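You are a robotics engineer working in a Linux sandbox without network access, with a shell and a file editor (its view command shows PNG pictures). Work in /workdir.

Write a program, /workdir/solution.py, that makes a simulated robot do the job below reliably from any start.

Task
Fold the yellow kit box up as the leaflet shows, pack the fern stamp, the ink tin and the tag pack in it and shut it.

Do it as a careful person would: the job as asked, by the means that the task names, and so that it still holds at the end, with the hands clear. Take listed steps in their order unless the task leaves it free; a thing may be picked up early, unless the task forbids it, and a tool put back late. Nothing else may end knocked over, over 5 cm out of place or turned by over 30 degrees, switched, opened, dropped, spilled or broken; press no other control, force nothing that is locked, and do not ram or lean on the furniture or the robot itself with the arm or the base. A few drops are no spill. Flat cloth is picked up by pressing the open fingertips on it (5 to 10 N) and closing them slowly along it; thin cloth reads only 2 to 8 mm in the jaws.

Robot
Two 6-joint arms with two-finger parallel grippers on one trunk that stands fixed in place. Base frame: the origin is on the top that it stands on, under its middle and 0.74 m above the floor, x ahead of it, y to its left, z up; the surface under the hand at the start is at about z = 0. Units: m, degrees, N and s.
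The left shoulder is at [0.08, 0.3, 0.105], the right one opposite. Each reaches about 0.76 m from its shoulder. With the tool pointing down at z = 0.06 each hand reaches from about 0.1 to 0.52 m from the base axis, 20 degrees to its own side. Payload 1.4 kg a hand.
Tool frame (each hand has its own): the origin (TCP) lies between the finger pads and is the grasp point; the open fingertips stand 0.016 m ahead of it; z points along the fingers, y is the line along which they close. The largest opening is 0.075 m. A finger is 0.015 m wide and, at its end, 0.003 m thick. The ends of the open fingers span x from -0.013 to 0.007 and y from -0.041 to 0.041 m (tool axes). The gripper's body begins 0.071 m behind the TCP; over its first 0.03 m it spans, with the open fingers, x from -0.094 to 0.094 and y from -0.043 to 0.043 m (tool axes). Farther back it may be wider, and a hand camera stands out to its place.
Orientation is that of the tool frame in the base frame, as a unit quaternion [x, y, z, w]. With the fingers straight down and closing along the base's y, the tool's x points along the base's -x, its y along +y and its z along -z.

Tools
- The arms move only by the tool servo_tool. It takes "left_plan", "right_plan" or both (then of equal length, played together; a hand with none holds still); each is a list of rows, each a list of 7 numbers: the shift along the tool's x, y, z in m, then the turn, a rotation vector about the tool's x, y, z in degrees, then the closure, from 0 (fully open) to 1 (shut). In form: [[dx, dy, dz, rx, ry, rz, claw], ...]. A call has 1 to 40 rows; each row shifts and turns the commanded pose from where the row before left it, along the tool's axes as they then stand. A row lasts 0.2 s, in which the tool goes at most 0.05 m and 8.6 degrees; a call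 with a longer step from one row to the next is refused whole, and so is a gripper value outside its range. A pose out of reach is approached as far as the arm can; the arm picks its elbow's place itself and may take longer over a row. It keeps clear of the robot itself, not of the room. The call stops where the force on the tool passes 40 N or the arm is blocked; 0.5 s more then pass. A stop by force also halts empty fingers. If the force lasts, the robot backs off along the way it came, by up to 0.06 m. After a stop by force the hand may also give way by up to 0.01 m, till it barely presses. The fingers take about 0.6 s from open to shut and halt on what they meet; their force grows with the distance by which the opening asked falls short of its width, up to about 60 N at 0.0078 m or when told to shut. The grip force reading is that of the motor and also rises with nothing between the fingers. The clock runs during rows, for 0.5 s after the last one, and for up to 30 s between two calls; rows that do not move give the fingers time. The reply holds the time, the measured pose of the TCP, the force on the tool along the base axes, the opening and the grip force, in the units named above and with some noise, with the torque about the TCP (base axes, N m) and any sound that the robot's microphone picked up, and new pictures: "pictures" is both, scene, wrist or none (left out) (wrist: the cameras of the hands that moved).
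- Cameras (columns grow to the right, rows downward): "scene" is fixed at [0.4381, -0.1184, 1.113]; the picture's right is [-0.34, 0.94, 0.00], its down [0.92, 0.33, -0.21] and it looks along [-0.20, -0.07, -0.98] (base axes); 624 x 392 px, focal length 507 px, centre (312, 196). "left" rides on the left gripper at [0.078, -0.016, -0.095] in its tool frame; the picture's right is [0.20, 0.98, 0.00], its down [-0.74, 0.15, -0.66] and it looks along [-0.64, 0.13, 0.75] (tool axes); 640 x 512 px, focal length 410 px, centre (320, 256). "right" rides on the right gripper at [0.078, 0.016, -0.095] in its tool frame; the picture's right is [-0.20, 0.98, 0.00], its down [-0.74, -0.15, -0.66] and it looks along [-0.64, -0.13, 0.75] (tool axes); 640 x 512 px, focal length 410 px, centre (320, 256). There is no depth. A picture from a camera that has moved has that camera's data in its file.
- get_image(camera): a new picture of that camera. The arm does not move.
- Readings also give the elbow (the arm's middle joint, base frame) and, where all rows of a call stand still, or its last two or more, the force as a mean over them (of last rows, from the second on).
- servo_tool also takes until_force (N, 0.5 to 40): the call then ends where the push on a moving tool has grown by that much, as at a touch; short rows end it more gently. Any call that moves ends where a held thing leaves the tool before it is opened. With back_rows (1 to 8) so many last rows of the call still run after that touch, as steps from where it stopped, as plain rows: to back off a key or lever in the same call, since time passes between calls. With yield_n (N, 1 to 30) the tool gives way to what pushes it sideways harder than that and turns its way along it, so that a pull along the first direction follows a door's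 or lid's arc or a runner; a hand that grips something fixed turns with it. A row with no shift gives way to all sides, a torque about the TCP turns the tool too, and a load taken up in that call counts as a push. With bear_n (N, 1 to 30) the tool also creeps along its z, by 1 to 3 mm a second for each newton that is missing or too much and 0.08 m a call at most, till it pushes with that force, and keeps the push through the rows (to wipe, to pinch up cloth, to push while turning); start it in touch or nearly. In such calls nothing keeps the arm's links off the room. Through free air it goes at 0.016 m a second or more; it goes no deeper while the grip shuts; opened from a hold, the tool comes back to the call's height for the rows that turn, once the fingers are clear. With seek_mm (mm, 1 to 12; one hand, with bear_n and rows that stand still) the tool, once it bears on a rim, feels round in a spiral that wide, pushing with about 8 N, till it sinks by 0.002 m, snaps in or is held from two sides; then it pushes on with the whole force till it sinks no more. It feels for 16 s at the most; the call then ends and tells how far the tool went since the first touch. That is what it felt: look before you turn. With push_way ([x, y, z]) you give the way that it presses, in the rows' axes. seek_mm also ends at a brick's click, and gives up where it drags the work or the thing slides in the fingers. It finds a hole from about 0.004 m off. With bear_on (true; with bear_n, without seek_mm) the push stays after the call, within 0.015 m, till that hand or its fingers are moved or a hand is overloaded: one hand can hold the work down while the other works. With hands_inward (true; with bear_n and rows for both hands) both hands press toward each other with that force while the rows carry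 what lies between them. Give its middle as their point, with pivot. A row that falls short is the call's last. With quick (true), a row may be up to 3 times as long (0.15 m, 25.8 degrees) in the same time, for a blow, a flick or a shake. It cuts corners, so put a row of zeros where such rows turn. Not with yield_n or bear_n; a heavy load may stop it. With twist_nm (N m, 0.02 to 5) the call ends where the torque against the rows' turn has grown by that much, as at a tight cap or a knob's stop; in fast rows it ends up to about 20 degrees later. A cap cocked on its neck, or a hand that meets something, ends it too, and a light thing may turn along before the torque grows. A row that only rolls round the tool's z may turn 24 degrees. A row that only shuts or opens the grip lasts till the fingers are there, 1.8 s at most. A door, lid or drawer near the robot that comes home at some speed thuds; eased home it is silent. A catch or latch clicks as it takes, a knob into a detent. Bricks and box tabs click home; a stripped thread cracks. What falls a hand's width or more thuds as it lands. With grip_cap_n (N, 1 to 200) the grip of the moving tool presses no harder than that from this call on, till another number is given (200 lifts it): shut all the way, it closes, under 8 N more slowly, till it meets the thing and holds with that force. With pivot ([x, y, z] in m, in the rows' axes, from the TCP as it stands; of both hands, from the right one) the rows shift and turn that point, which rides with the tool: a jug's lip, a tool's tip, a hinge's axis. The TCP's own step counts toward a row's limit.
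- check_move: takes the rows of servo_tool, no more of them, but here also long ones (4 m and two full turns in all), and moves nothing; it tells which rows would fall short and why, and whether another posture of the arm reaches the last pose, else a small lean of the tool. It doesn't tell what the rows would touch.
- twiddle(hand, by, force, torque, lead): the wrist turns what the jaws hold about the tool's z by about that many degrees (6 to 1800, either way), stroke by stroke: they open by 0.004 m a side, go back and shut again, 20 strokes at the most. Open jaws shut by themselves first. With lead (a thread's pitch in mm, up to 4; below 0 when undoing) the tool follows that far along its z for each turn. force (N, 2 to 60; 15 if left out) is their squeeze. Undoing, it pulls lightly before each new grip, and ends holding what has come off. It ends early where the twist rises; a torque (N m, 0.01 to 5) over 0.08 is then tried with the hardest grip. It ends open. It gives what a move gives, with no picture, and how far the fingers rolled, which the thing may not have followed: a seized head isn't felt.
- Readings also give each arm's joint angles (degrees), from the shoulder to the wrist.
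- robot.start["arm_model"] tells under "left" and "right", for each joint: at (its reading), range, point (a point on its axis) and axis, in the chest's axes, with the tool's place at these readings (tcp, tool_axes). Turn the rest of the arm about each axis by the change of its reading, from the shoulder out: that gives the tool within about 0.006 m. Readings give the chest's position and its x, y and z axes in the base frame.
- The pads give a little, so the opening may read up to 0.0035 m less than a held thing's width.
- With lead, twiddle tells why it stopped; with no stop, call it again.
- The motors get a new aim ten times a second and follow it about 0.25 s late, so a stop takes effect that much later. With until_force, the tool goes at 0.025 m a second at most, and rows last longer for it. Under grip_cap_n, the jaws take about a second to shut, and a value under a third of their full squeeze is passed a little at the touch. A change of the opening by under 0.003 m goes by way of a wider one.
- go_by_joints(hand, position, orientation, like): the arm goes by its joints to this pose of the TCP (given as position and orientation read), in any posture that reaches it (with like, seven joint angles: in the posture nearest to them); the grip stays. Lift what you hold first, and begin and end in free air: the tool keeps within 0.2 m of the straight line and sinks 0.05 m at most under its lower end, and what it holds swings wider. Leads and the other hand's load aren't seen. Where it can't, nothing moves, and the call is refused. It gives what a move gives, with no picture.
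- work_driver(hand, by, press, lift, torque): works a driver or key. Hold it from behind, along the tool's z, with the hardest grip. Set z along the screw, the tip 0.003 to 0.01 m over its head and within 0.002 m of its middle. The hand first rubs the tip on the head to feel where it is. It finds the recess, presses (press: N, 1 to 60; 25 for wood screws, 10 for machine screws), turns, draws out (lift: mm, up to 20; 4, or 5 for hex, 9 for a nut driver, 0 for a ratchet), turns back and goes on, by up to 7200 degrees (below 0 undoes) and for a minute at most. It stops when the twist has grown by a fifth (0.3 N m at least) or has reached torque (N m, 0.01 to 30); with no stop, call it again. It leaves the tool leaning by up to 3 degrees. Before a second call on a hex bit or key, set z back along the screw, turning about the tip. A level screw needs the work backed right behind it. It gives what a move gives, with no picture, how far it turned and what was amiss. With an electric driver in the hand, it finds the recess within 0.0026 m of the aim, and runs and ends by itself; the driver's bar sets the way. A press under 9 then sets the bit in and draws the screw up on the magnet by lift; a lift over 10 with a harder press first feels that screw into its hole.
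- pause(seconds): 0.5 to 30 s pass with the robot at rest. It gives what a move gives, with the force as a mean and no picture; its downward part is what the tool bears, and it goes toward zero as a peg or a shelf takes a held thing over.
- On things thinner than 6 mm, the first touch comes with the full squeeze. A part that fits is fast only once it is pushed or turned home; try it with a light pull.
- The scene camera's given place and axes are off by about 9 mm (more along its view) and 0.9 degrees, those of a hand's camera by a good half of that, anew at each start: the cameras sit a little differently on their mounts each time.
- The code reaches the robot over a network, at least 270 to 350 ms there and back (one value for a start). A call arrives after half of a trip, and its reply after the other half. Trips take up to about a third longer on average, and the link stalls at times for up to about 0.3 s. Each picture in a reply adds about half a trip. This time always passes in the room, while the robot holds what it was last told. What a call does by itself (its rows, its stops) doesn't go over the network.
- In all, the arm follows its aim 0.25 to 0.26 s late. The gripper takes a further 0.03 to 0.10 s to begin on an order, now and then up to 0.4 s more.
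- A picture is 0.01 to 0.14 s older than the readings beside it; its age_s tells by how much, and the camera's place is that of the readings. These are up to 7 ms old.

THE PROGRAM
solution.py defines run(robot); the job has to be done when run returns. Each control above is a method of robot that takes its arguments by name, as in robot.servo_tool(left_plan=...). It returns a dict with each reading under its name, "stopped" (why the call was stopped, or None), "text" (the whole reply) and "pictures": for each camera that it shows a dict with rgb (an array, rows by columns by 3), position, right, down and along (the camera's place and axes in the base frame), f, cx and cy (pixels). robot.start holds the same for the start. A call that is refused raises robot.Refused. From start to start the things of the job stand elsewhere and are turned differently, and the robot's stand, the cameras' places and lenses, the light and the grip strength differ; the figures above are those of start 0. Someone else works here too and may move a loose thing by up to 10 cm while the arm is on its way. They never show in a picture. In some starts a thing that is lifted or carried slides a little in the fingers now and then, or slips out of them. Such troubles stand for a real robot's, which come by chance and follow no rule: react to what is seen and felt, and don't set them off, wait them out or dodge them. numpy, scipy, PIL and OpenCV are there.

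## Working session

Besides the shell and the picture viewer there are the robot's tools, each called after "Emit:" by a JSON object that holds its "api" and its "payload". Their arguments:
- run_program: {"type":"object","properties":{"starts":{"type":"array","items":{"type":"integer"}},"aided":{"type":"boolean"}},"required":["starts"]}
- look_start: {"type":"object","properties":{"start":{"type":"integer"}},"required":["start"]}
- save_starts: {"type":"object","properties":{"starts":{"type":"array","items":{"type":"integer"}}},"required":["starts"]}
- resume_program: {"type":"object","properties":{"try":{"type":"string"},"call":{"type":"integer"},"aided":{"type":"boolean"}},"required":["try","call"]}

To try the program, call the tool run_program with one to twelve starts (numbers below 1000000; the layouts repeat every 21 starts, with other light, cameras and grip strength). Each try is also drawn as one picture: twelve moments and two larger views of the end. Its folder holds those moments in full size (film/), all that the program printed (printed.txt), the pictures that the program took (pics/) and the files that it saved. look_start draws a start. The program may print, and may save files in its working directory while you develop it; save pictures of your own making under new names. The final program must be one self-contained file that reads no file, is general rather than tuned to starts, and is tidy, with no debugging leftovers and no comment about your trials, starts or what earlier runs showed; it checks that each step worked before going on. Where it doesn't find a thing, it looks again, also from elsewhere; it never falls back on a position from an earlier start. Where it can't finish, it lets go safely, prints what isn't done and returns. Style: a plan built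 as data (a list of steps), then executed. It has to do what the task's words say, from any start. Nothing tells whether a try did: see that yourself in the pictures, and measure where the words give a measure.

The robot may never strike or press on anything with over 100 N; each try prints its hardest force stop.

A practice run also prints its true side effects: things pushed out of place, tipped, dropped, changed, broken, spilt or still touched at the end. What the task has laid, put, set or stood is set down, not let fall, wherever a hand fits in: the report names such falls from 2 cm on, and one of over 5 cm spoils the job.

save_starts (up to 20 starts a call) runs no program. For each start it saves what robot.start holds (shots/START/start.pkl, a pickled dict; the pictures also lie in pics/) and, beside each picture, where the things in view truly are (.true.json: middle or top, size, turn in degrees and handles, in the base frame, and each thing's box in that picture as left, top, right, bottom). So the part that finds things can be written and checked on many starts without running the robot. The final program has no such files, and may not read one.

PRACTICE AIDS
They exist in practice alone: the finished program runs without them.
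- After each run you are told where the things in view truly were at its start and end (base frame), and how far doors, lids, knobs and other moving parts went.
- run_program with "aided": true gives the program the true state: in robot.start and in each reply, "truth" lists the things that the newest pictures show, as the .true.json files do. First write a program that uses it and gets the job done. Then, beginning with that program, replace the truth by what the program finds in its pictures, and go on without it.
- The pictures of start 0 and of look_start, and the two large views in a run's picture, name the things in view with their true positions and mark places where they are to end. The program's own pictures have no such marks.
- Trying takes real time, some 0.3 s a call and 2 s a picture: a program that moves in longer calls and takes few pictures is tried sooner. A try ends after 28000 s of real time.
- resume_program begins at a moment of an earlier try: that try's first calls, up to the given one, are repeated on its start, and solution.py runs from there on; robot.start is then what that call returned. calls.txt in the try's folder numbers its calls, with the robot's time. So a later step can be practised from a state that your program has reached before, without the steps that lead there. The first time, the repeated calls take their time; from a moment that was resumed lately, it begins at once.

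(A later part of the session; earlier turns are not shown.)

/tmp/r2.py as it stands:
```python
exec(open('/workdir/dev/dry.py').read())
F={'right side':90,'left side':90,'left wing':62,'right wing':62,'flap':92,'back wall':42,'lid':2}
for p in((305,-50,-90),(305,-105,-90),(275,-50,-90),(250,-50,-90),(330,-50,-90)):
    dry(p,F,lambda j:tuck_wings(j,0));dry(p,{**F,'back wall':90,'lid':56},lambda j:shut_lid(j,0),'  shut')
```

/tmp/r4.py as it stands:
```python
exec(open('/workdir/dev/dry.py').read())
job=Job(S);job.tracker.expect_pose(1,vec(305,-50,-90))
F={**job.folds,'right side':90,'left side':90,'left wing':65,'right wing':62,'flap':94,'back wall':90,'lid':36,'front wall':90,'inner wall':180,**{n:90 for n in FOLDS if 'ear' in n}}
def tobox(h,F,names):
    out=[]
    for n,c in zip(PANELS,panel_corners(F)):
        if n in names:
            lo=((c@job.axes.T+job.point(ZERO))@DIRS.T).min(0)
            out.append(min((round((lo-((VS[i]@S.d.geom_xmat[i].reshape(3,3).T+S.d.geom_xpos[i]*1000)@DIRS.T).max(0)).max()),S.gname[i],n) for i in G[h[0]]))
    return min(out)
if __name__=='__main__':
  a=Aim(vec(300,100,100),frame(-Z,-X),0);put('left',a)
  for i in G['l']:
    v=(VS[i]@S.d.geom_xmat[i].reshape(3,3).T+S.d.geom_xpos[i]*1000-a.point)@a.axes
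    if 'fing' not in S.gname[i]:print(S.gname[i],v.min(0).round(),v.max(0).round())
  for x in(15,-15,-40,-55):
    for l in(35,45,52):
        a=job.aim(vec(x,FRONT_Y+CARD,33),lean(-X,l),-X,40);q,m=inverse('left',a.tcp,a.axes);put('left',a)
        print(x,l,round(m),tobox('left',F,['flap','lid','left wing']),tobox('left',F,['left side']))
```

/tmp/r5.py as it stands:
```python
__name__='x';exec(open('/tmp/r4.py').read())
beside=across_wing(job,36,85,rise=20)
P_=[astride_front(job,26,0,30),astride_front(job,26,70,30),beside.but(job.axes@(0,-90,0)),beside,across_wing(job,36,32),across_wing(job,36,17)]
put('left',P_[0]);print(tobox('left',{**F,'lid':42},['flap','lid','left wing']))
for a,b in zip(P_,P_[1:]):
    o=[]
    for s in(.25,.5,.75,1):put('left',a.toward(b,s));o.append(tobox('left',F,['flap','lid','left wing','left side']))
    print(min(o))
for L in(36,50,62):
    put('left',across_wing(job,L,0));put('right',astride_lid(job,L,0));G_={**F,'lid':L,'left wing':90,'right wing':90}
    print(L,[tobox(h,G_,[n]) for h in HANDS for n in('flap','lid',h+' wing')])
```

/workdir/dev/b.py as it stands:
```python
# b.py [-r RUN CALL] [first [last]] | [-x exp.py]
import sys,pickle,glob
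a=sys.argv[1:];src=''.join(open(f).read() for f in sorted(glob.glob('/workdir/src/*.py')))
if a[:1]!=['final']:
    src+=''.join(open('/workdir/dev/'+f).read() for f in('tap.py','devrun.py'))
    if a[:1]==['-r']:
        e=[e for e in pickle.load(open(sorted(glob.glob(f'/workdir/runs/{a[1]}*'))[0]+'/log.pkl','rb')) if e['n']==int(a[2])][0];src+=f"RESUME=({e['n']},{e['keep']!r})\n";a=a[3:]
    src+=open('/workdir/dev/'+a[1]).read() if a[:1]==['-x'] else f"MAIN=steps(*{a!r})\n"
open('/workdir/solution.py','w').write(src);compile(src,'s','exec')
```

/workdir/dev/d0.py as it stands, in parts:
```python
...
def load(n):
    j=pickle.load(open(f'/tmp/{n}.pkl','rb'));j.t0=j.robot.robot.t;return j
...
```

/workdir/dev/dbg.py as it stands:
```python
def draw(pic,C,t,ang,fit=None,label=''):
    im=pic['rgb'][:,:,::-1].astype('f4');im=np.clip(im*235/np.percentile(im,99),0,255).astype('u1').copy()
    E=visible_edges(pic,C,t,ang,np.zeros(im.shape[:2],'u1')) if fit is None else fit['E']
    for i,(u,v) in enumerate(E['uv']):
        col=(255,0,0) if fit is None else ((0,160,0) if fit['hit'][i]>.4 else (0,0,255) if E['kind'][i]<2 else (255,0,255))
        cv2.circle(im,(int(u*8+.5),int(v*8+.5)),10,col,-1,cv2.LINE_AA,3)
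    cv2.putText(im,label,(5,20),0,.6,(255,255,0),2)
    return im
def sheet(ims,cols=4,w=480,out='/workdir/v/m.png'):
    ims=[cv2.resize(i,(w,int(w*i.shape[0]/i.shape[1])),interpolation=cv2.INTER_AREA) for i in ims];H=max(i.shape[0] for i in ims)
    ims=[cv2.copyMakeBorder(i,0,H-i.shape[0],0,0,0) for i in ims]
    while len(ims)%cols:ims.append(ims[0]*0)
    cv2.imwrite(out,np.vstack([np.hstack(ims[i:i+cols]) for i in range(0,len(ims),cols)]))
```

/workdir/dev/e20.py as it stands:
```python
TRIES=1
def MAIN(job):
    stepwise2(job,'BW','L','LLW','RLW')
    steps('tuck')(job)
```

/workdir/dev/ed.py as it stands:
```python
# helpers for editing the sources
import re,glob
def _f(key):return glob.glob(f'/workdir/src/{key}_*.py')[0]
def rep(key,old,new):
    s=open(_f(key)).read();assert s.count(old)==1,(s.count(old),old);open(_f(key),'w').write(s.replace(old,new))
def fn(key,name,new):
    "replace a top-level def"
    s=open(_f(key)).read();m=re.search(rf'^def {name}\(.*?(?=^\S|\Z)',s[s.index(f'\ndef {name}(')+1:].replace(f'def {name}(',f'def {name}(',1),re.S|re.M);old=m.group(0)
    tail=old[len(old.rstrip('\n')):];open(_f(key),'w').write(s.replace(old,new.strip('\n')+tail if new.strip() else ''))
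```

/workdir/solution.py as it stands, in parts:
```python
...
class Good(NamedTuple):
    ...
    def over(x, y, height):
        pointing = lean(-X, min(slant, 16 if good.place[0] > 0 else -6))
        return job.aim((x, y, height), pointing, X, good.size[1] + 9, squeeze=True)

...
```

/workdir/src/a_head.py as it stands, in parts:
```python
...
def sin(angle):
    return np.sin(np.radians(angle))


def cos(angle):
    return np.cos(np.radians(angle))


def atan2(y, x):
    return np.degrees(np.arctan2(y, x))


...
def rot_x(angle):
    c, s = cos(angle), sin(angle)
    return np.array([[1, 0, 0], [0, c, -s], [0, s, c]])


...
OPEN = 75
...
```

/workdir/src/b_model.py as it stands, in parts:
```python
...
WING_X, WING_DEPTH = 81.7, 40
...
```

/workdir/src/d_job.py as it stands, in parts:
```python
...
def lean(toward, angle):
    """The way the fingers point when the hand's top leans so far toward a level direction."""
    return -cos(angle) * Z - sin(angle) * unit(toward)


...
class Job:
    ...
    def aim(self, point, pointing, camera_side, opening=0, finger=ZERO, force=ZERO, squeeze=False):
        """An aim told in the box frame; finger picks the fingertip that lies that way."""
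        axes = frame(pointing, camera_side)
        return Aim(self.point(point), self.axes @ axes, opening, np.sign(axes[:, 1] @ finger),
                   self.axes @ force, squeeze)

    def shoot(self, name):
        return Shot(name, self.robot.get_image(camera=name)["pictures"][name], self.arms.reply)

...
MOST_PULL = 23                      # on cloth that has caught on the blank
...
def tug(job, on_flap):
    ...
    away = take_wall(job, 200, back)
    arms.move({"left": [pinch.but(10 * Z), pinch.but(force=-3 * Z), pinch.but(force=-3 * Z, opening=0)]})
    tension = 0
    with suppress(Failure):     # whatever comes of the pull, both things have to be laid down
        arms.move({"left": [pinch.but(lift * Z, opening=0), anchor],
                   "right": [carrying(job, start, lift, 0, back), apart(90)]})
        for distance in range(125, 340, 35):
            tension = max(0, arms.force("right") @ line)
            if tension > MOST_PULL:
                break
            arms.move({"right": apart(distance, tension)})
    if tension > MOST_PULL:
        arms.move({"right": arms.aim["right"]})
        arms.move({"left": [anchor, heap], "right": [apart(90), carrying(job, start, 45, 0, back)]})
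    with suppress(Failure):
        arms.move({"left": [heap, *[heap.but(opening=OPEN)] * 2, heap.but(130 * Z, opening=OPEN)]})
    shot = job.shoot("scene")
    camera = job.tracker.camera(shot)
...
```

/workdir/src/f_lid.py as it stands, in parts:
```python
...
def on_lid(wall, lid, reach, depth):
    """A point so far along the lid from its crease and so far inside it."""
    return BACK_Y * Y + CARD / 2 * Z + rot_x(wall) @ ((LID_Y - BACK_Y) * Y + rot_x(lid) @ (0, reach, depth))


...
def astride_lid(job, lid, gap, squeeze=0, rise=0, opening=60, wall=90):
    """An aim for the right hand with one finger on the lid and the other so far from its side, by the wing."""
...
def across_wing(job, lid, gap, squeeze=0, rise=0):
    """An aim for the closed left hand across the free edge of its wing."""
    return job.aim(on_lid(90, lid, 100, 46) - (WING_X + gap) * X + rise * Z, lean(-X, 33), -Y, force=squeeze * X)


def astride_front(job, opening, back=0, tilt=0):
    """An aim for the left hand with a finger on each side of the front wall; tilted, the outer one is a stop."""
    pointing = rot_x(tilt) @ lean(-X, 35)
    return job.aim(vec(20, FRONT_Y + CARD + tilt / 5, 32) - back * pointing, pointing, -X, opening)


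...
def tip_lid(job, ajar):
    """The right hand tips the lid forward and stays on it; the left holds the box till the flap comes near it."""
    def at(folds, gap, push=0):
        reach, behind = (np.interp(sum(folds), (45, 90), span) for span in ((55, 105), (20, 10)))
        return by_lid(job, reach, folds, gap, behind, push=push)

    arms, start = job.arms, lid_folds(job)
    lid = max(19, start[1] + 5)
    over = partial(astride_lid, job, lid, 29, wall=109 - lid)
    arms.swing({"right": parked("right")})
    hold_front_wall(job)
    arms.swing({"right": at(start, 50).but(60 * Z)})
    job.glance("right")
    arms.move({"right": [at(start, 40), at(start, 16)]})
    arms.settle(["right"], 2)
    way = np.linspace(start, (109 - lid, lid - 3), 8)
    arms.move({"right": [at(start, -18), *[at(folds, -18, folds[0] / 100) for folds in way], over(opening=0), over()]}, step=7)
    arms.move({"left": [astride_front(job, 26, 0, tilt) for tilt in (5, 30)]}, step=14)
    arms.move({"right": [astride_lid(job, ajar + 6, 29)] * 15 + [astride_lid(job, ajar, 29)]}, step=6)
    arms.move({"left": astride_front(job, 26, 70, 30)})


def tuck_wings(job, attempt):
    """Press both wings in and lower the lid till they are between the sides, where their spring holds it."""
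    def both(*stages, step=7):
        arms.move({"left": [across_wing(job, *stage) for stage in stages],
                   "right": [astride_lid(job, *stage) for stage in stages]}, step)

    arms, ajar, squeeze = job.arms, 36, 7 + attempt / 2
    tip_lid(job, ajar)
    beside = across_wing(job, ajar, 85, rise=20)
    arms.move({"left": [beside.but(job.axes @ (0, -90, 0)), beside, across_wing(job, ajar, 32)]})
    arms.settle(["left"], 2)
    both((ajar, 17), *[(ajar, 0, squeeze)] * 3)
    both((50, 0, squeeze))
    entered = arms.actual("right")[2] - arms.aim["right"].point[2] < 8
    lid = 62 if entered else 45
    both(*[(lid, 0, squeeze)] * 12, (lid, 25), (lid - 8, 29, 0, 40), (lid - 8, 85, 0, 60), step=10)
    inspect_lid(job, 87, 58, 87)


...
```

Emit:
{"api": "resume_program", "payload": {"try": "077_start10", "call": 613, "aided": true}}

```text
start 10: the program ran to its end; ended at 1311 s after 34 calls; force stops 0; side effects: none; picture: runs/090_start10/film.png
truly, at the start (base frame, m): yellow kit box middle [0.278, -0.139, 0.002], turned -22.0 degrees; fern stamp middle [0.402, -0.389, 0.015], turned 90.0 degrees; yellow kit box inside top [0.279, -0.138, 0.003], turned -22.0 degrees; ink tin middle [0.314, -0.389, 0.015], turned 90.0 degrees; tag pack middle [0.226, -0.389, 0.015], turned 90.0 degrees; yellow t-shirt middle [0.3, 0.284, 0.032], its own corners (two of the hem, then the upper outer ends) [[0.332, 0.262, 0.001], [0.332, 0.282, 0.003], [0.284, 0.374, 0.001], [0.364, 0.222, 0.006]], the middle of its top edge [0.189, 0.25, 0.004], 21% lying open; yellow kit box right front ear middle [0.342, -0.276, 0.002], turned to -0.0 degrees (shut 90.0, open 0.0); yellow kit box right side middle [0.381, -0.181, 0.002], turned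 to 0.0 degrees (shut 90.0, open 0.0); goods board middle [0.314, -0.389, 0.003], turned 90.0 degrees; yellow kit box lid flap middle [0.387, 0.126, 0.002], turned to 0.0 degrees (shut 90.0, open 0.0); yellow kit box front wall middle [0.24, -0.233, 0.002], turned to -0.0 degrees (shut 90.0, open 0.0); yellow kit box wall top middle [0.23, -0.258, 0.002], turned to -0.0 degrees (shut 90.0, open 0.0); yellow kit box inner wall middle [0.22, -0.283, 0.002], turned to 0.0 degrees (shut 90.0, open 0.0); yellow kit box right back ear middle [0.419, -0.088, 0.002], turned to 0.0 degrees (shut 90.0, open 0.0); orange t-shirt middle [0.325, -0.544, 0.032], its own corners (two of the hem, then the upper outer ends) [[0.293, -0.522, 0.001], [0.293, -0.542, 0.003], [0.341, -0.634, 0.001], [0.261, -0.482, 0.006]], the middle of its top edge [0.436, -0.51, 0.004], 21% lying open; yellow kit box left lid wing middle [0.261, 0.083, 0.002], turned to 0.0 degrees (shut 90.0, open 0.0)
truly, at the end (base frame, m): yellow kit box middle [0.265, -0.017, 0.002], turned -123.0 degrees; fern stamp middle [0.293, 0.012, 0.012], turned 57.0 degrees; yellow kit box inside top [0.267, -0.018, 0.003], turned -123.0 degrees; ink tin middle [0.273, -0.06, 0.012], turned 56.0 degrees; tag pack middle [0.227, -0.029, 0.012], turned 56.0 degrees; yellow kit box right lid wing middle [0.311, -0.154, 0.114], turned to 62.7 degrees (shut 90.0, open 0.0); yellow kit box right side middle [0.218, -0.09, 0.026], turned to 89.3 degrees (shut 90.0, open 0.0); yellow kit box right back ear middle [0.295, -0.107, 0.026], turned to 88.5 degrees (shut 90.0, open 0.0); yellow kit box wall top middle [0.204, 0.023, 0.049], turned to 91.2 degrees (shut 90.0, open 0.0); yellow kit box left side middle [0.313, 0.056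, 0.026], turned to 89.5 degrees (shut 90.0, open 0.0); yellow kit box lid flap middle [0.372, -0.087, 0.18], turned to 92.0 degrees (shut 90.0, open 0.0); yellow t-shirt middle [0.3, 0.284, 0.032], its own corners (two of the hem, then the upper outer ends) [[0.332, 0.262, 0.001], [0.332, 0.282, 0.003], [0.284, 0.374, 0.001], [0.364, 0.222, 0.006]], the middle of its top edge [0.189, 0.25, 0.004], 21% lying open; yellow kit box front wall middle [0.201, 0.025, 0.026], turned to 89.4 degrees (shut 90.0, open 0.0); yellow kit box inner wall middle [0.207, 0.021, 0.026], turned to 88.0 degrees (shut 90.0, open 0.0); yellow kit box lid middle [0.373, -0.087, 0.106], turned to 26.7 degrees (shut 90.0, open 0.0); yellow kit box back wall middle [0.343, -0.068, 0.019], turned to 47.9 degrees (shut 90.0, open 0.0)
truly, parts that move: yellow kit box right front ear turns from 90 (shut) to 0 (open) degrees: -0 at the start, -0 to -0 on the way, -0 at the end; yellow kit box right side turns from 90 (shut) to 0 (open) degrees: 0 at the start, 0 to 90.3 on the way, 89.3 at the end; yellow kit box lid flap turns from 90 (shut) to 0 (open) degrees: 0 at the start, 0 to 98.8 on the way, 92 at the end; yellow kit box front wall turns from 90 (shut) to 0 (open) degrees: -0 at the start, -0 to 90 on the way, 89.4 at the end; yellow kit box wall top turns from 90 (shut) to 0 (open) degrees: -0 at the start, -0 to 92.8 on the way, 91.2 at the end; yellow kit box inner wall turns from 90 (shut) to 0 (open) degrees: 0 at the start, 0 to 88 on the way, 88 at the end; yellow kit box right back ear turns from 90 (shut) to 0 (open) degrees: 0 at the start, 0 to 90.1 on the way, 88.5 at the end; yellow kit box left lid wing turns from 90 (shut) to 0 (open) degrees: 0 at the start, 0 to 116.7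 on the way, 69.4 at the end
```

```bash
cd /workdir; ./o | sed -E 's/(stamp|tin|pack)=[^ ]* //g' | cut -c1-250 | head -30
```

```text
runs/090_start10
== @613 tuck the wings in [0m]
   @616 see1 0.90 -5.1,-7.1,1.1
#622 hold_front_wall t1253 lF-1,1,-1 w9  box=305,-43,2,-91,0  
#629 tip_lid t1269 rF-1,-1,0 w0  box=304,-40,2,-90,0 BW=90 L=13 RBE=90  
#630 tip_lid t1274 rF2,1,0 w60  L=15  
#631 tip_lid t1277 lF0,-1,0 w26  box=303,-42,2,-94,0 IW=88 L=14 WT=91  
#632 tip_lid t1282 rF-1,-1,0 w60  L=31  
#633 tip_lid t1284 lF1,-2,1 w26  box=303,-43,2,-96,0  
#635 settle t1290 lF0,0,1 w0   
#636 |-101,-21,103 r,d 89,68 lag 1,-0,1 |42,43,135 r,d 92,-4 lag -3,-1,3 box 290,-43,-101 BW=88 L=26 LLW=69 RLW=63
#637 |-50,-0,111 r,d 82,65 lag -11,-5,-7 |29,64,138 r,d 91,-4 lag 7,2,0 box 273,-17,-109 BW=80 L=25 LLW=117 RLW=73
#638 |-46,-21,90 r,d 86,68 lag -8,-7,-11 |30,41,129 r,d 88,-5 lag 8,4,-7 box 280,-19,-115 BW=84 L=36 LLW=117 RLW=73
#639 |-46,-28,76 r,d 94,75 lag -7,-6,-20 |32,38,119 r,d 87,-3 lag 10,-7,-15 box 281,-20,-116 BW=75 L=53 LLW=115 RLW=67
#640 |-81,-48,56 r,d 82,100 lag -1,-0,1 |52,47,104 r,d 64,-6 lag 1,-2,0 box 277,-28,-119 BW=84 L=43 LLW=70 RLW=63
#641 |-78,-38,110 r,d 77,130 lag -0,-1,2 |41,96,146 r,d 102,-7 lag -0,-3,2 box 266,-16,-123 BW=63 L=32 LLW=70 RLW=63
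#642 |-130,-68,131 r,d 56,189 lag 2,-0,0 |83,138,161 r,d 126,-7 lag -1,-5,4 box 265,-17,-123 BW=51 L=28 LLW=69 RLW=63
#643 stand_back t1308 lF0,1,0 w0 rF1,1,0 w0  BW=48  
   @647 see3 0.08 38.4,-28.4,31.6 BW~36(48) L~54(27) LLW~87(69) RLW~87(63)
   @647 see3 0.12 38.4,-28.4,31.6 BW~30(48) L~36(27) LLW~68 RLW~61
   @647 see3 0.11 89.0,-61.0,10.6 BW~90(48) L~36(27) LLW~87(69) RLW~87(63)
   @647 see3 0.94 -1.1,-3.7,-0.5 BW~47 L~27 LLW~66(69) RLW~61
NOT DONE tuck the wings in
== @647 end t=1309.8
```

```bash
cd /workdir; cat > /tmp/e.py <<'E'
exec(open('/workdir/dev/ed.py').read())
fn('f','astride_lid','''def astride_lid(job, lid, gap=27, squeeze=0, rise=0, twist=38, opening=OPEN, wall=90):
    """An aim for the right hand with one finger on the lid and the other's pad across the free edge of the wing."""
    inside = rot_x(wall + lid) @ Z
    across = cos(twist) * X + sin(twist) * inside
    upright = lean(X, atan2(-across[2], across[0]))
    camera_side = np.cross(upright, across)
    span = OPEN * (cos(max(twist, 38)) * X + sin(max(twist, 38)) * inside)
    return job.aim(on_lid(wall, lid, 105, 42 - rise) + (WING_X + gap) * X - span, upright + twist / 150 * camera_side,
                   camera_side, opening, -X, inside * (not rise) - squeeze * X)
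''')
rep('f','partial(astride_lid, job, lid, 29, wall','partial(astride_lid, job, lid, wall')
rep('f',' for folds in way], over(opening=0), over()]}, step=7)',''' for folds in way],
                         over(twist=15, opening=0), over(twist=15), over()]}, step=7)''')
rep('f','[astride_lid(job, ajar + 6, 29)] * 15 + [astride_lid(job, ajar, 29)]','[astride_lid(job, ajar + 8)] * 15 + [astride_lid(job, ajar)]')
rep('f','across_wing(job, *stage) for','across_wing(job, *stage[:4]) for')
rep('f','''    both((ajar, 17), *[(ajar, 0, squeeze)] * 3)
    both((50, 0, squeeze))
''','''    both((ajar, 15), (ajar, 8, squeeze - 2), *[(ajar, 0, squeeze, 0, 45)] * 3)  # the twist makes room for the wing
    both((50, 0, squeeze, 0, 45))
''')
rep('f','[(lid, 0, squeeze)] * 12, (lid, 25)','[(lid, 0, squeeze, 0, 42)] * 12, (lid, 25)')
rep('f','job.arms, 36, 7 + attempt / 2','job.arms, 36, 6 + attempt / 2')
E
python3 /tmp/e.py; python3 /tmp/r2.py | grep -v shut; python3 dev/b.py -r 077_start10 613 -x e20.py; python3 /tmp/r5.py | tail -3
```

```text
 (305, -50, -90) tip_lid arms 25 lwrist-rcam; both leanr -5 
 (305, -105, -90) tip_lid arms 25 lwrist-rcam; both leanr -5 
 (275, -50, -90) tip_lid arms 25 lwrist-rcam; both leanr -5 
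 (250, -50, -90) tip_lid arms 25 lwrist-rcam; both leanr -5 
 (330, -50, -90) tip_lid arms 25 lwrist-rcam; both leanr -5 
36 [(17, 'lfingroot', 'flap'), (9, 'lfingtip', 'lid'), (-2, 'lfingtip', 'left wing'), (26, 'rfingtip', 'flap'), (-1, 'rfingtip', 'lid'), (0, 'rfingtip', 'right wing')]
50 [(17, 'lfingroot', 'flap'), (9, 'lfingtip', 'lid'), (-2, 'lfingtip', 'left wing'), (30, 'rfingtip', 'flap'), (0, 'rfingtip', 'lid'), (0, 'rfingtip', 'right wing')]
62 [(19, 'lfingroot', 'flap'), (8, 'lfingtip', 'lid'), (-2, 'lfingtip', 'left wing'), (32, 'rfingtip', 'flap'), (2, 'rfingtip', 'lid'), (1, 'rfingtip', 'right wing')]
```

```bash
cd /workdir; sed -i 's/rot_x(tilt) @ lean(-X, 35)/rot_x(tilt) @ lean(-X, 40)/; s/vec(20, FRONT_Y + CARD + tilt/vec(15, FRONT_Y + CARD + tilt/' src/f_lid.py; python3 /tmp/r2.py | grep -v shut; python3 dev/b.py -r 077_start10 613 -x e20.py;python3 /tmp/r5.py | head -3
```

```text
 (305, -50, -90) both leanr -5 
 (305, -105, -90) both leanr -5 
 (275, -50, -90) both leanr -5 
 (250, -50, -90) both leanr -5 
 (330, -50, -90) both leanr -5 
(18, 'lbody', 'flap')
(32, 'lbody', 'flap')
(44, 'lfingtip', 'left side')
```

Emit:
{"api": "resume_program", "payload": {"try": "077_start10", "call": 613, "aided": true}}

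```text
start 10: the program ran to its end; ended at 1356 s after 52 calls; force stops 0; side effects: none; picture: runs/091_start10/film.png
truly, at the start (base frame, m): yellow kit box middle [0.278, -0.139, 0.002], turned -22.0 degrees; fern stamp middle [0.402, -0.389, 0.015], turned 90.0 degrees; yellow kit box inside top [0.279, -0.138, 0.003], turned -22.0 degrees; ink tin middle [0.314, -0.389, 0.015], turned 90.0 degrees; tag pack middle [0.226, -0.389, 0.015], turned 90.0 degrees; yellow t-shirt middle [0.3, 0.284, 0.032], its own corners (two of the hem, then the upper outer ends) [[0.332, 0.262, 0.001], [0.332, 0.282, 0.003], [0.284, 0.374, 0.001], [0.364, 0.222, 0.006]], the middle of its top edge [0.189, 0.25, 0.004], 21% lying open; yellow kit box right front ear middle [0.342, -0.276, 0.002], turned to -0.0 degrees (shut 90.0, open 0.0); yellow kit box right side middle [0.381, -0.181, 0.002], turned to 0.0 degrees (shut 90.0, open 0.0); goods board middle [0.314, -0.389, 0.003], turned 90.0 degrees; yellow kit box lid flap middle [0.387, 0.126, 0.002], turned to 0.0 degrees (shut 90.0, open 0.0); yellow kit box front wall middle [0.24, -0.233, 0.002], turned to -0.0 degrees (shut 90.0, open 0.0); yellow kit box wall top middle [0.23, -0.258, 0.002], turned to -0.0 degrees (shut 90.0, open 0.0); yellow kit box inner wall middle [0.22, -0.283, 0.002], turned to 0.0 degrees (shut 90.0, open 0.0); yellow kit box right back ear middle [0.419, -0.088, 0.002], turned to 0.0 degrees (shut 90.0, open 0.0); orange t-shirt middle [0.325, -0.544, 0.032], its own corners (two of the hem, then the upper outer ends) [[0.293, -0.522, 0.001], [0.293, -0.542, 0.003], [0.341, -0.634, 0.001], [0.261, -0.482, 0.006]], the middle of its top edge [0.436, -0.51, 0.004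], 21% lying open; yellow kit box left lid wing middle [0.261, 0.083, 0.002], turned to 0.0 degrees (shut 90.0, open 0.0)
truly, at the end (base frame, m): yellow kit box middle [0.288, -0.048, 0.002], turned -104.0 degrees; yellow kit box inside top [0.289, -0.049, 0.003], turned -104.0 degrees; yellow kit box right side middle [0.267, -0.132, 0.026], turned to 90.1 degrees (shut 90.0, open 0.0); yellow kit box right lid wing middle [0.271, -0.129, 0.028], turned to 87.8 degrees (shut 90.0, open 0.0); yellow kit box right front ear middle [0.203, -0.087, 0.025], turned to 89.6 degrees (shut 90.0, open 0.0); yellow kit box wall top middle [0.216, -0.031, 0.049], turned to 91.3 degrees (shut 90.0, open 0.0); yellow t-shirt middle [0.3, 0.284, 0.032], its own corners (two of the hem, then the upper outer ends) [[0.332, 0.262, 0.001], [0.332, 0.282, 0.003], [0.284, 0.374, 0.001], [0.364, 0.222, 0.006]], the middle of its top edge [0.189, 0.25, 0.004], 21% lying open; yellow kit box left side middle [0.308, 0.036, 0.026], turned to 89.5 degrees (shut 90.0, open 0.0); yellow kit box lid middle [0.292, -0.05, 0.046], turned to 92.3 degrees (shut 90.0, open 0.0); yellow kit box inner wall middle [0.22, -0.032, 0.026], turned to 87.8 degrees (shut 90.0, open 0.0); yellow kit box front wall middle [0.213, -0.03, 0.026], turned to 89.4 degrees (shut 90.0, open 0.0); yellow kit box left lid wing middle [0.31, 0.031, 0.028], turned to 87.8 degrees (shut 90.0, open 0.0); yellow kit box lid flap middle [0.226, -0.034, 0.023], turned to 96.8 degrees (shut 90.0, open 0.0); yellow kit box back wall middle [0.362, -0.066, 0.026], turned to 90.4 degrees (shut 90.0, open 0.0); goods board middle [0.314, -0.389, 0.003], turned 90.0 degrees; orange t-shirt middle [0.325, -0.544, 0.032], its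 own corners (two of the hem, then the upper outer ends) [[0.293, -0.522, 0.001], [0.293, -0.542, 0.003], [0.341, -0.634, 0.001], [0.261, -0.482, 0.006]], the middle of its top edge [0.436, -0.51, 0.004], 21% lying open
truly, parts that move: yellow kit box right front ear turns from 90 (shut) to 0 (open) degrees: -0 at the start, -0 to 89.6 on the way, 89.6 at the end; yellow kit box right side turns from 90 (shut) to 0 (open) degrees: 0 at the start, 0 to 90.3 on the way, 90.1 at the end; yellow kit box lid flap turns from 90 (shut) to 0 (open) degrees: 0 at the start, 0 to 112.2 on the way, 96.8 at the end; yellow kit box front wall turns from 90 (shut) to 0 (open) degrees: -0 at the start, -0 to 89.6 on the way, 89.4 at the end; yellow kit box wall top turns from 90 (shut) to 0 (open) degrees: -0 at the start, -0 to 92.8 on the way, 91.3 at the end; yellow kit box inner wall turns from 90 (shut) to 0 (open) degrees: 0 at the start, 0 to 87.8 on the way, 87.8 at the end; yellow kit box right back ear turns from 90 (shut) to 0 (open) degrees: 0 at the start, 0 to 90.1 on the way, 89.9 at the end; yellow kit box left lid wing turns from 90 (shut) to 0 (open) degrees: 0 at the start, 0 to 113.4 on the way, 87.8 at the end
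```

```bash
cd /workdir; ./o | sed -E 's/(stamp|tin|pack)=[^ ]* //g' | cut -c1-250 | head -40
```

```text
runs/091_start10
== @613 tuck the wings in [0m]
   @616 see1 0.89 -4.8,-4.8,1.0
#619 hold_front_wall t1249 lF0,0,0 w9  box=277,-44,2,-89,0  
#620 hold_front_wall t1250 lF-1,0,0 w9  box=302,-45,2,-90,0  
   @623 see1 0.87 -2.0,-3.0,-0.6
#628 tip_lid t1268 rF0,-1,0 w0  BW=90 L=14 RBE=90  
#629 tip_lid t1276 rF2,0,0 w75  L=17  
#630 tip_lid t1278 lF-2,0,0 w26  box=296,-45,2,-93,0 L=14  
#631 tip_lid t1284 rF-1,0,0 w75  L=31  
#637 |-99,-13,109 r,d 94,50 lag 3,-3,-5 |39,33,134 r,d 95,-3 lag -3,-3,3 box 292,-43,-94 BW=90 L=29 LLW=70 RLW=63
#638 |-80,-10,112 r,d 94,52 lag -6,-2,-8 |25,40,136 r,d 94,-4 lag 4,-2,1 box 285,-40,-97 BW=88 L=28 LLW=96 RLW=83
#639 |-68,-5,116 r,d 94,51 lag -10,-7,-12 |19,46,140 r,d 96,-5 lag 6,4,1 box 281,-39,-100 BW=86 L=27 LLW=112 RLW=98
#640 |-66,-23,95 r,d 97,52 lag -11,-6,-16 |19,23,127 r,d 94,-4 lag 6,3,-1 box 285,-42,-102 BW=89 L=39 LLW=113 RLW=98
#641 |-65,-36,70 r,d 100,52 lag -11,-5,-13 |18,3,110 r,d 94,-3 lag 7,2,-3 box 290,-44,-104 BW=90 L=52 LLW=113 RLW=100
#642 |-108,-40,62 r,d 100,59 lag 1,-4,-5 |37,9,103 r,d 85,-3 lag 3,-1,0 box 288,-50,-103 BW=90 L=53 LLW=87 RLW=88
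#643 |-113,-39,116 r,d 131,18 lag 2,-4,-4 |35,43,146 r,d 85,-56 lag 2,-3,1 box 288,-50,-103 BW=90 L=52 LLW=87 RLW=88
#644 |-169,-52,136 r,d 154,11 lag 3,-3,-4 |91,66,161 r,d 76,-82 lag -2,-3,3 box 288,-50,-103 BW=90 L=52 LLW=87 RLW=88
   @649 see3 0.90 0.3,-4.3,-0.4 BW~90 L~53 LLW~87 RLW~87
== @649 shut the lid [3m]
#654 shut_lid t1334 rF-3,0,7 w52  box=286,-49,2,-103,0 BW=86 L=84 LF=112 WT=91  
#655 shut_lid t1336 rF0,0,-1 w54  box=288,-48,2,-104,0 LF=97  
#657 shut_lid t1340 rF0,0,6 w0  BW=90 L=92  
   @665 see3 0.90 0.2,-6.1,-0.0 BW~91 L~92
== @665 end t=1354.8
```

```bash
cd /workdir; sed -i 's|CARD + tilt / 5, 32|CARD + tilt / 3, 32|; s/lid = 62 if entered/lid = 66 if entered/' src/f_lid.py; for r in 1 9; do sed -n '/== .*free the/,$p' runs/085_start$r/out.txt | cut -c1-190 | tail -12; done; cat dev/film.py
```

```text
#86 tug t196 rF1,0,0 w2  box=296,-171,5,7,2 BW=0 RS=88  
#87 tug t200 rF0,0,-1 w44  box=296,-171,2,7,0  
tug 1 parted True
   @92 see3 0.92 12.5,-2.7,0.6 BW~-0 L~0 RS~90
== @94 turn the box to face the robot [14m]
   @97 see1 0.94 11.4,-1.3,1.0
#101 take_wall t227 rF0,-1,0 w2  box=298,-172,2,7,0 RS=90  
#102 slide t236 rF1,0,-1 w2  box=315,-105,4,-89,1 BW=-2 FW=1  
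#103 slide t237 rF2,1,-1 w2  box=312,-93,4,-91,1  
#104 slide t241 rF0,0,0 w44  box=312,-93,2,-91,0 L=-1  
   @109 see3 0.90 13.5,-2.8,0.7 RS~90
== @109 end t=243.9
#107 tug t243 rF2,0,0 w2  box=300,-208,5,12,2 RS=88  
#108 tug t246 rF0,0,0 w44  box=299,-208,2,12,0  
tug 0 parted True
   @113 see3 0.96 -3.9,-5.6,-1.0 BW~-1 L~1 RS~89
#114 stand_aside t256 lF1,0,1 w75 rF1,1,0 w75  board=215,-480,3,70,0  
== @115 turn the box to face the robot [23m]
   @118 see1 0.92 -4.3,-5.7,-0.7
#122 slide t281 rF0,0,-1 w2  box=323,-163,10,-76,3 BW=-2 FW=1 IW=1 L=-1 RS=85 WT=1  
#123 slide t284 rF0,0,-1 w2  box=326,-110,5,-90,1 BW=-1 RS=89  
#124 slide t287 rF0,-1,0 w44  box=326,-110,2,-90,0  
   @129 see3 0.96 -1.5,-6.5,-0.6 RS~88
== @129 end t=290.9
# film.py RUNGLOB frames [crop] [cols] [w]
import sys,glob,cv2,numpy as np
exec(open('/workdir/dev/dbg.py').read());a=sys.argv;ims=[]
for d in sorted(glob.glob('/workdir/runs/'+a[1])):
    fs=sorted(glob.glob(d+'/film/*'))
    for i in (range(len(fs)) if a[2]=='all' else map(int,a[2].split(','))):
        im=cv2.imread(fs[i]).astype('f4');im=(np.clip(im/np.percentile(im,99.5),0,1)**.7*250).astype('u1')
        if len(a)>3 and a[3]!='-':x0,y0,x1,y1=map(int,a[3].split(','));im=cv2.resize(im[y0:y1,x0:x1],None,fx=640/(x1-x0),fy=640/(x1-x0),interpolation=cv2.INTER_CUBIC)
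        im=im.copy();cv2.putText(im,d.split('_')[-1]+' '+fs[i].split('/')[-1],(5,25),0,.8,(255,255,0),2);ims.append(im)
sheet(ims,int(a[4]) if len(a)>4 else 3,int(a[5]) if len(a)>5 else 420)
```

```bash
cd /workdir; cat > /tmp/p.py <<'E'
import pickle,cv2,numpy as np
exec(open('/workdir/dev/dbg.py').read());ims=[]
for r in(1,9):
    L=pickle.load(open(f'/workdir/runs/085_start{r}/log.pkl','rb'));S=[e for e in L if 'scene' in (e['r'].get('pictures') or {})]
    for e in (S[0],S[-2],S[-1]):
        im=e['r']['pictures']['scene']['rgb'][:,:,::-1].astype('f4');im=(np.clip(im/np.percentile(im,99.5),0,1)**.7*250).astype('u1')[90:330,60:560].copy();cv2.putText(im,f"{r} #{e['n']}",(5,25),0,.8,(255,255,0),2);ims.append(im)
    last=None
    for e in L:
        T=e['T'];cur=[tuple(np.round(T[k][[0,1,3]]/4).astype(int)*4) for k in('board','stamp','tin','pack') if k in T]
        if cur!=last:print(r,e['n'],e['tag'],[tuple(map(int,c)) for c in cur]);last=cur
sheet(ims,3,500)
E
python3 /tmp/p.py
```

```text
1 1 find_blank [(240, -424, 100), (328, -404, 100), (240, -424, 100), (152, -440, 100)]
1 81 tug [(240, -424, 100), (328, -404, 100), (248, -432, 108), (152, -440, 100)]
1 82 tug [(240, -424, 100), (328, -408, 100), (256, -452, 124), (152, -440, 100)]
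1 83 tug [(244, -440, 104), (328, -416, 104), (264, -464, 128), (160, -460, 104)]
9 1 find_blank [(216, -456, 72), (300, -480, 72), (216, -456, 72), (132, -428, 72)]
9 102 tug [(216, -456, 72), (300, -480, 72), (216, -484, 64), (132, -428, 72)]
9 103 tug [(216, -456, 72), (296, -508, 72), (208, -512, 56), (132, -448, 72)]
9 104 tug [(216, -456, 72), (296, -508, 72), (204, -528, 40), (132, -448, 72)]
9 114 stand_aside [(216, -480, 72), (296, -508, 72), (204, -528, 40), (132, -448, 72)]
```

View /workdir/v/m.png

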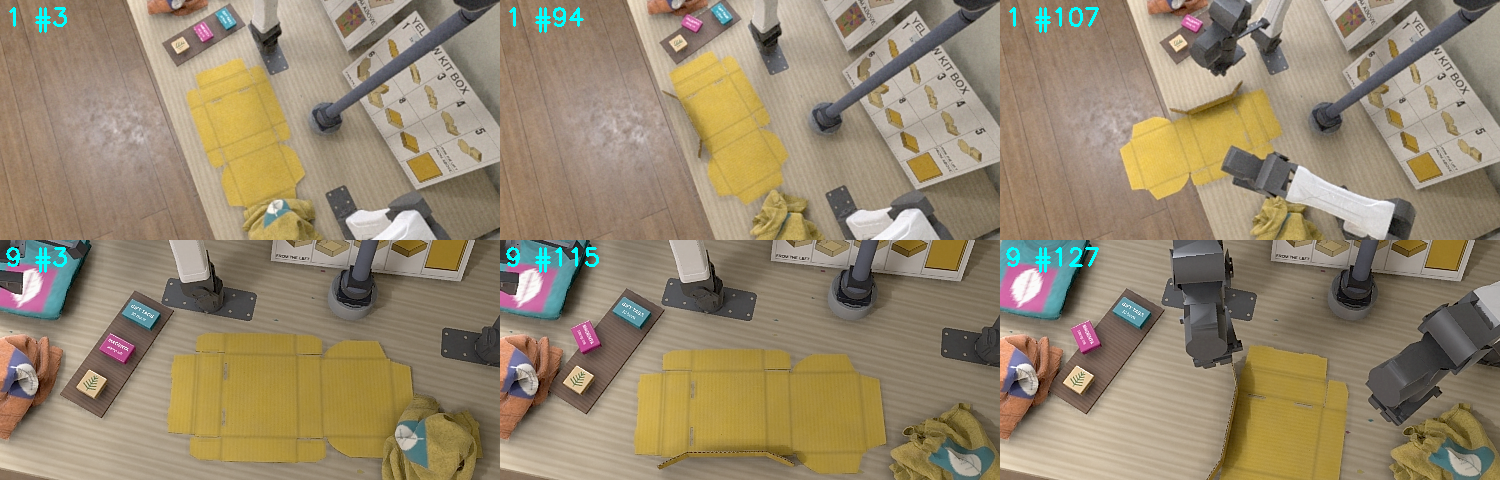

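```bash
cd /workdir; grep -E '^#(7[0-9]|8[0-5]) ' runs/085_start1/out.txt | sed -E 's/(stamp|tin|pack|board)=[^ ]* //g' | cut -c1-170; grep -E '^#(9[4-9]|10[0-6]) ' runs/085_start9/out.txt | sed -E 's/(stamp|tin|pack|board)=[^ ]* //g'| cut -c1-170
```

```text
#74 take_wall t164 rF0,1,-1 w2  box=294,-168,2,8,0  
#75 tug t168 lF-1,0,6 w2  RLW=1 RS=90 t-shirt=254,224,30,0,0  
#76 tug t172 lF2,-6,1 w2 rF0,7,1 w2  box=243,-64,83,3,32 BW=-3 L=-2 LF=-1 RS=54 t-shirt=248,257,47,0,0  
#77 tug t173 rF0,2,1 w2  box=259,-131,91,3,24 BW=0 RS=64  
#78 tug t174 rF1,0,0 w2  box=263,-175,81,6,28 BW=-1 RS=57 t-shirt=244,265,48,0,0  
#79 tug t176 rF0,0,0 w2  box=271,-202,79,6,30  
#80 tug t177 rF0,0,-1 w2  box=283,-235,75,5,33 L=0  
#81 tug t178 rF0,-1,0 w2  box=290,-269,77,6,32 RS=60  
#82 tug t179 rF1,1,0 w2  box=300,-299,77,5,32 RS=63  
#83 tug t180 rF-2,0,-2 w2  box=311,-341,79,7,31 RS=66  
#84 tug t191 lF0,0,2 w75  t-shirt=251,243,28,0,0  
#96 tug t219 lF1,1,8 w9  BW=2 L=2 LF=-1 t-shirt=315,180,22,0,0  
#97 tug t222 lF2,-6,1 w8 rF0,5,0 w2  box=282,-126,82,2,29 BW=0 L=0 LF=0 RS=55 t-shirt=318,221,58,0,0  
#98 tug t224 rF-2,0,-2 w2  box=303,-205,76,3,29 BW=-1 LF=1 t-shirt=313,230,54,0,0  
#99 tug t225 rF1,0,0 w2  box=306,-222,76,2,29 t-shirt=313,233,54,0,0  
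#100 tug t226 rF0,0,-1 w2  box=316,-255,74,2,32  
#101 tug t228 rF-2,0,-1 w2  box=321,-287,76,2,31 RS=59  
#102 tug t229 rF0,1,0 w2  box=330,-320,76,2,32 RS=62  
#103 tug t230 rF-2,1,-1 w2  box=338,-354,76,2,32  
#104 tug t231 rF0,1,-1 w2  box=346,-399,81,4,29 BW=0 RS=70  
#105 tug t236 lF0,1,-2 w75  t-shirt=311,211,28,0,0  
```

```bash
cd /workdir; for r in 1 5 8 9; do echo $r; grep -E '^(#.* tug |tug)' runs/085_start$r/out.txt | sed -E 's/^#[0-9]+ tug t[0-9]+ //; s/(lF[^ ]* w[0-9]+ )rF/BOTH rF/; s/ w[0-9]+ .*//' | tr '\n' ' ' | sed 's/tug/\ntug/g' | cut -c1-260; echo; done
```

```text
1
lF-1,0,6 BOTH rF0,7,1 rF0,2,1 rF1,0,0 rF0,0,0 rF0,0,-1 rF0,-1,0 rF1,1,0 rF-2,0,-2 lF0,0,2 rF1,0,0 rF0,0,-1 
tug 1 parted True 

5
lF-1,0,7 BOTH rF-4,6,-2 rF-1,16,0 rF-4,24,-1 BOTH rF0,5,0 lF0,0,-1 rF0,-1,2 rF-1,-1,0 
tug 1 parted False lF-2,0,8 BOTH rF-3,4,-2 rF0,12,1 rF-3,19,1 rF-3,25,0 BOTH rF2,2,1 lF-1,1,-1 rF0,-1,1 rF0,0,-1 
tug 0 parted False lF0,1,6 BOTH rF-1,10,0 rF-2,19,1 rF-6,26,-1 BOTH rF1,6,0 lF1,1,1 rF1,-2,1 rF0,-1,-1 
tug 1 parted False lF-1,0,6 BOTH rF-1,5,0 rF0,13,2 rF-4,20,-1 rF-4,29,1 BOTH rF2,3,0 lF-1,0,-1 rF0,1,-1 rF-1,-2,-1 
tug 0 parted False 

8
lF-2,-1,6 BOTH rF-1,10,0 rF-3,20,0 rF-6,29,0 BOTH rF1,8,0 lF0,0,0 rF0,1,4 rF2,0,1 
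tug 1 parted False lF-1,1,4 BOTH rF-3,6,0 rF-2,14,1 rF-4,22,1 rF-6,30,4 rF-6,28,3 BOTH rF0,3,0 lF0,0,0 rF1,0,-1 rF0,-1,-1 
tug 0 parted False lF-1,0,9 BOTH rF-2,11,-1 rF-1,20,1 rF-6,27,1 rF-6,27,0 BOTH rF-1,8,0 lF0,0,0 rF0,1,0 rF0,-1,-1 
tug 1 parted False lF-1,1,4 BOTH rF-2,3,0 rF-4,11,0 rF-4,17,1 rF-5,25,2 BOTH rF-1,4,0 lF0,0,-1 rF1,0,0 rF-1,0,-1 
tug 0 parted False 

9
lF0,0,8 BOTH rF1,8,-1 rF-1,14,-1 rF-2,18,0 rF-3,24,1 BOTH rF-1,2,0 lF0,1,-2 rF1,0,0 rF0,0,-1 
tug 1 parted False lF1,1,8 BOTH rF0,5,0 rF-2,0,-2 rF1,0,0 rF0,0,-1 rF-2,0,-1 rF0,1,0 rF-2,1,-1 rF0,1,-1 lF0,1,-2 rF2,0,0 rF0,0,0 
tug 0 parted True 
```

```bash
cd /workdir; cat > /tmp/e.py <<'E'
exec(open('/workdir/dev/ed.py').read())
rep('d','''            if tension > MOST_PULL:
                break''','''            if tension > MOST_PULL or distance > 160 and tension < 3:
                break''')
E
python3 /tmp/e.py; cat > dev/e19.py <<'E'
LIMIT=80
_tug=tug
def tug(job,on):
    r=_tug(job,on);print('tug',on,'parted',r);return r
E
python3 dev/b.py -x e19.py; cp -r src /tmp/src_092
```

```text
(no output)
```

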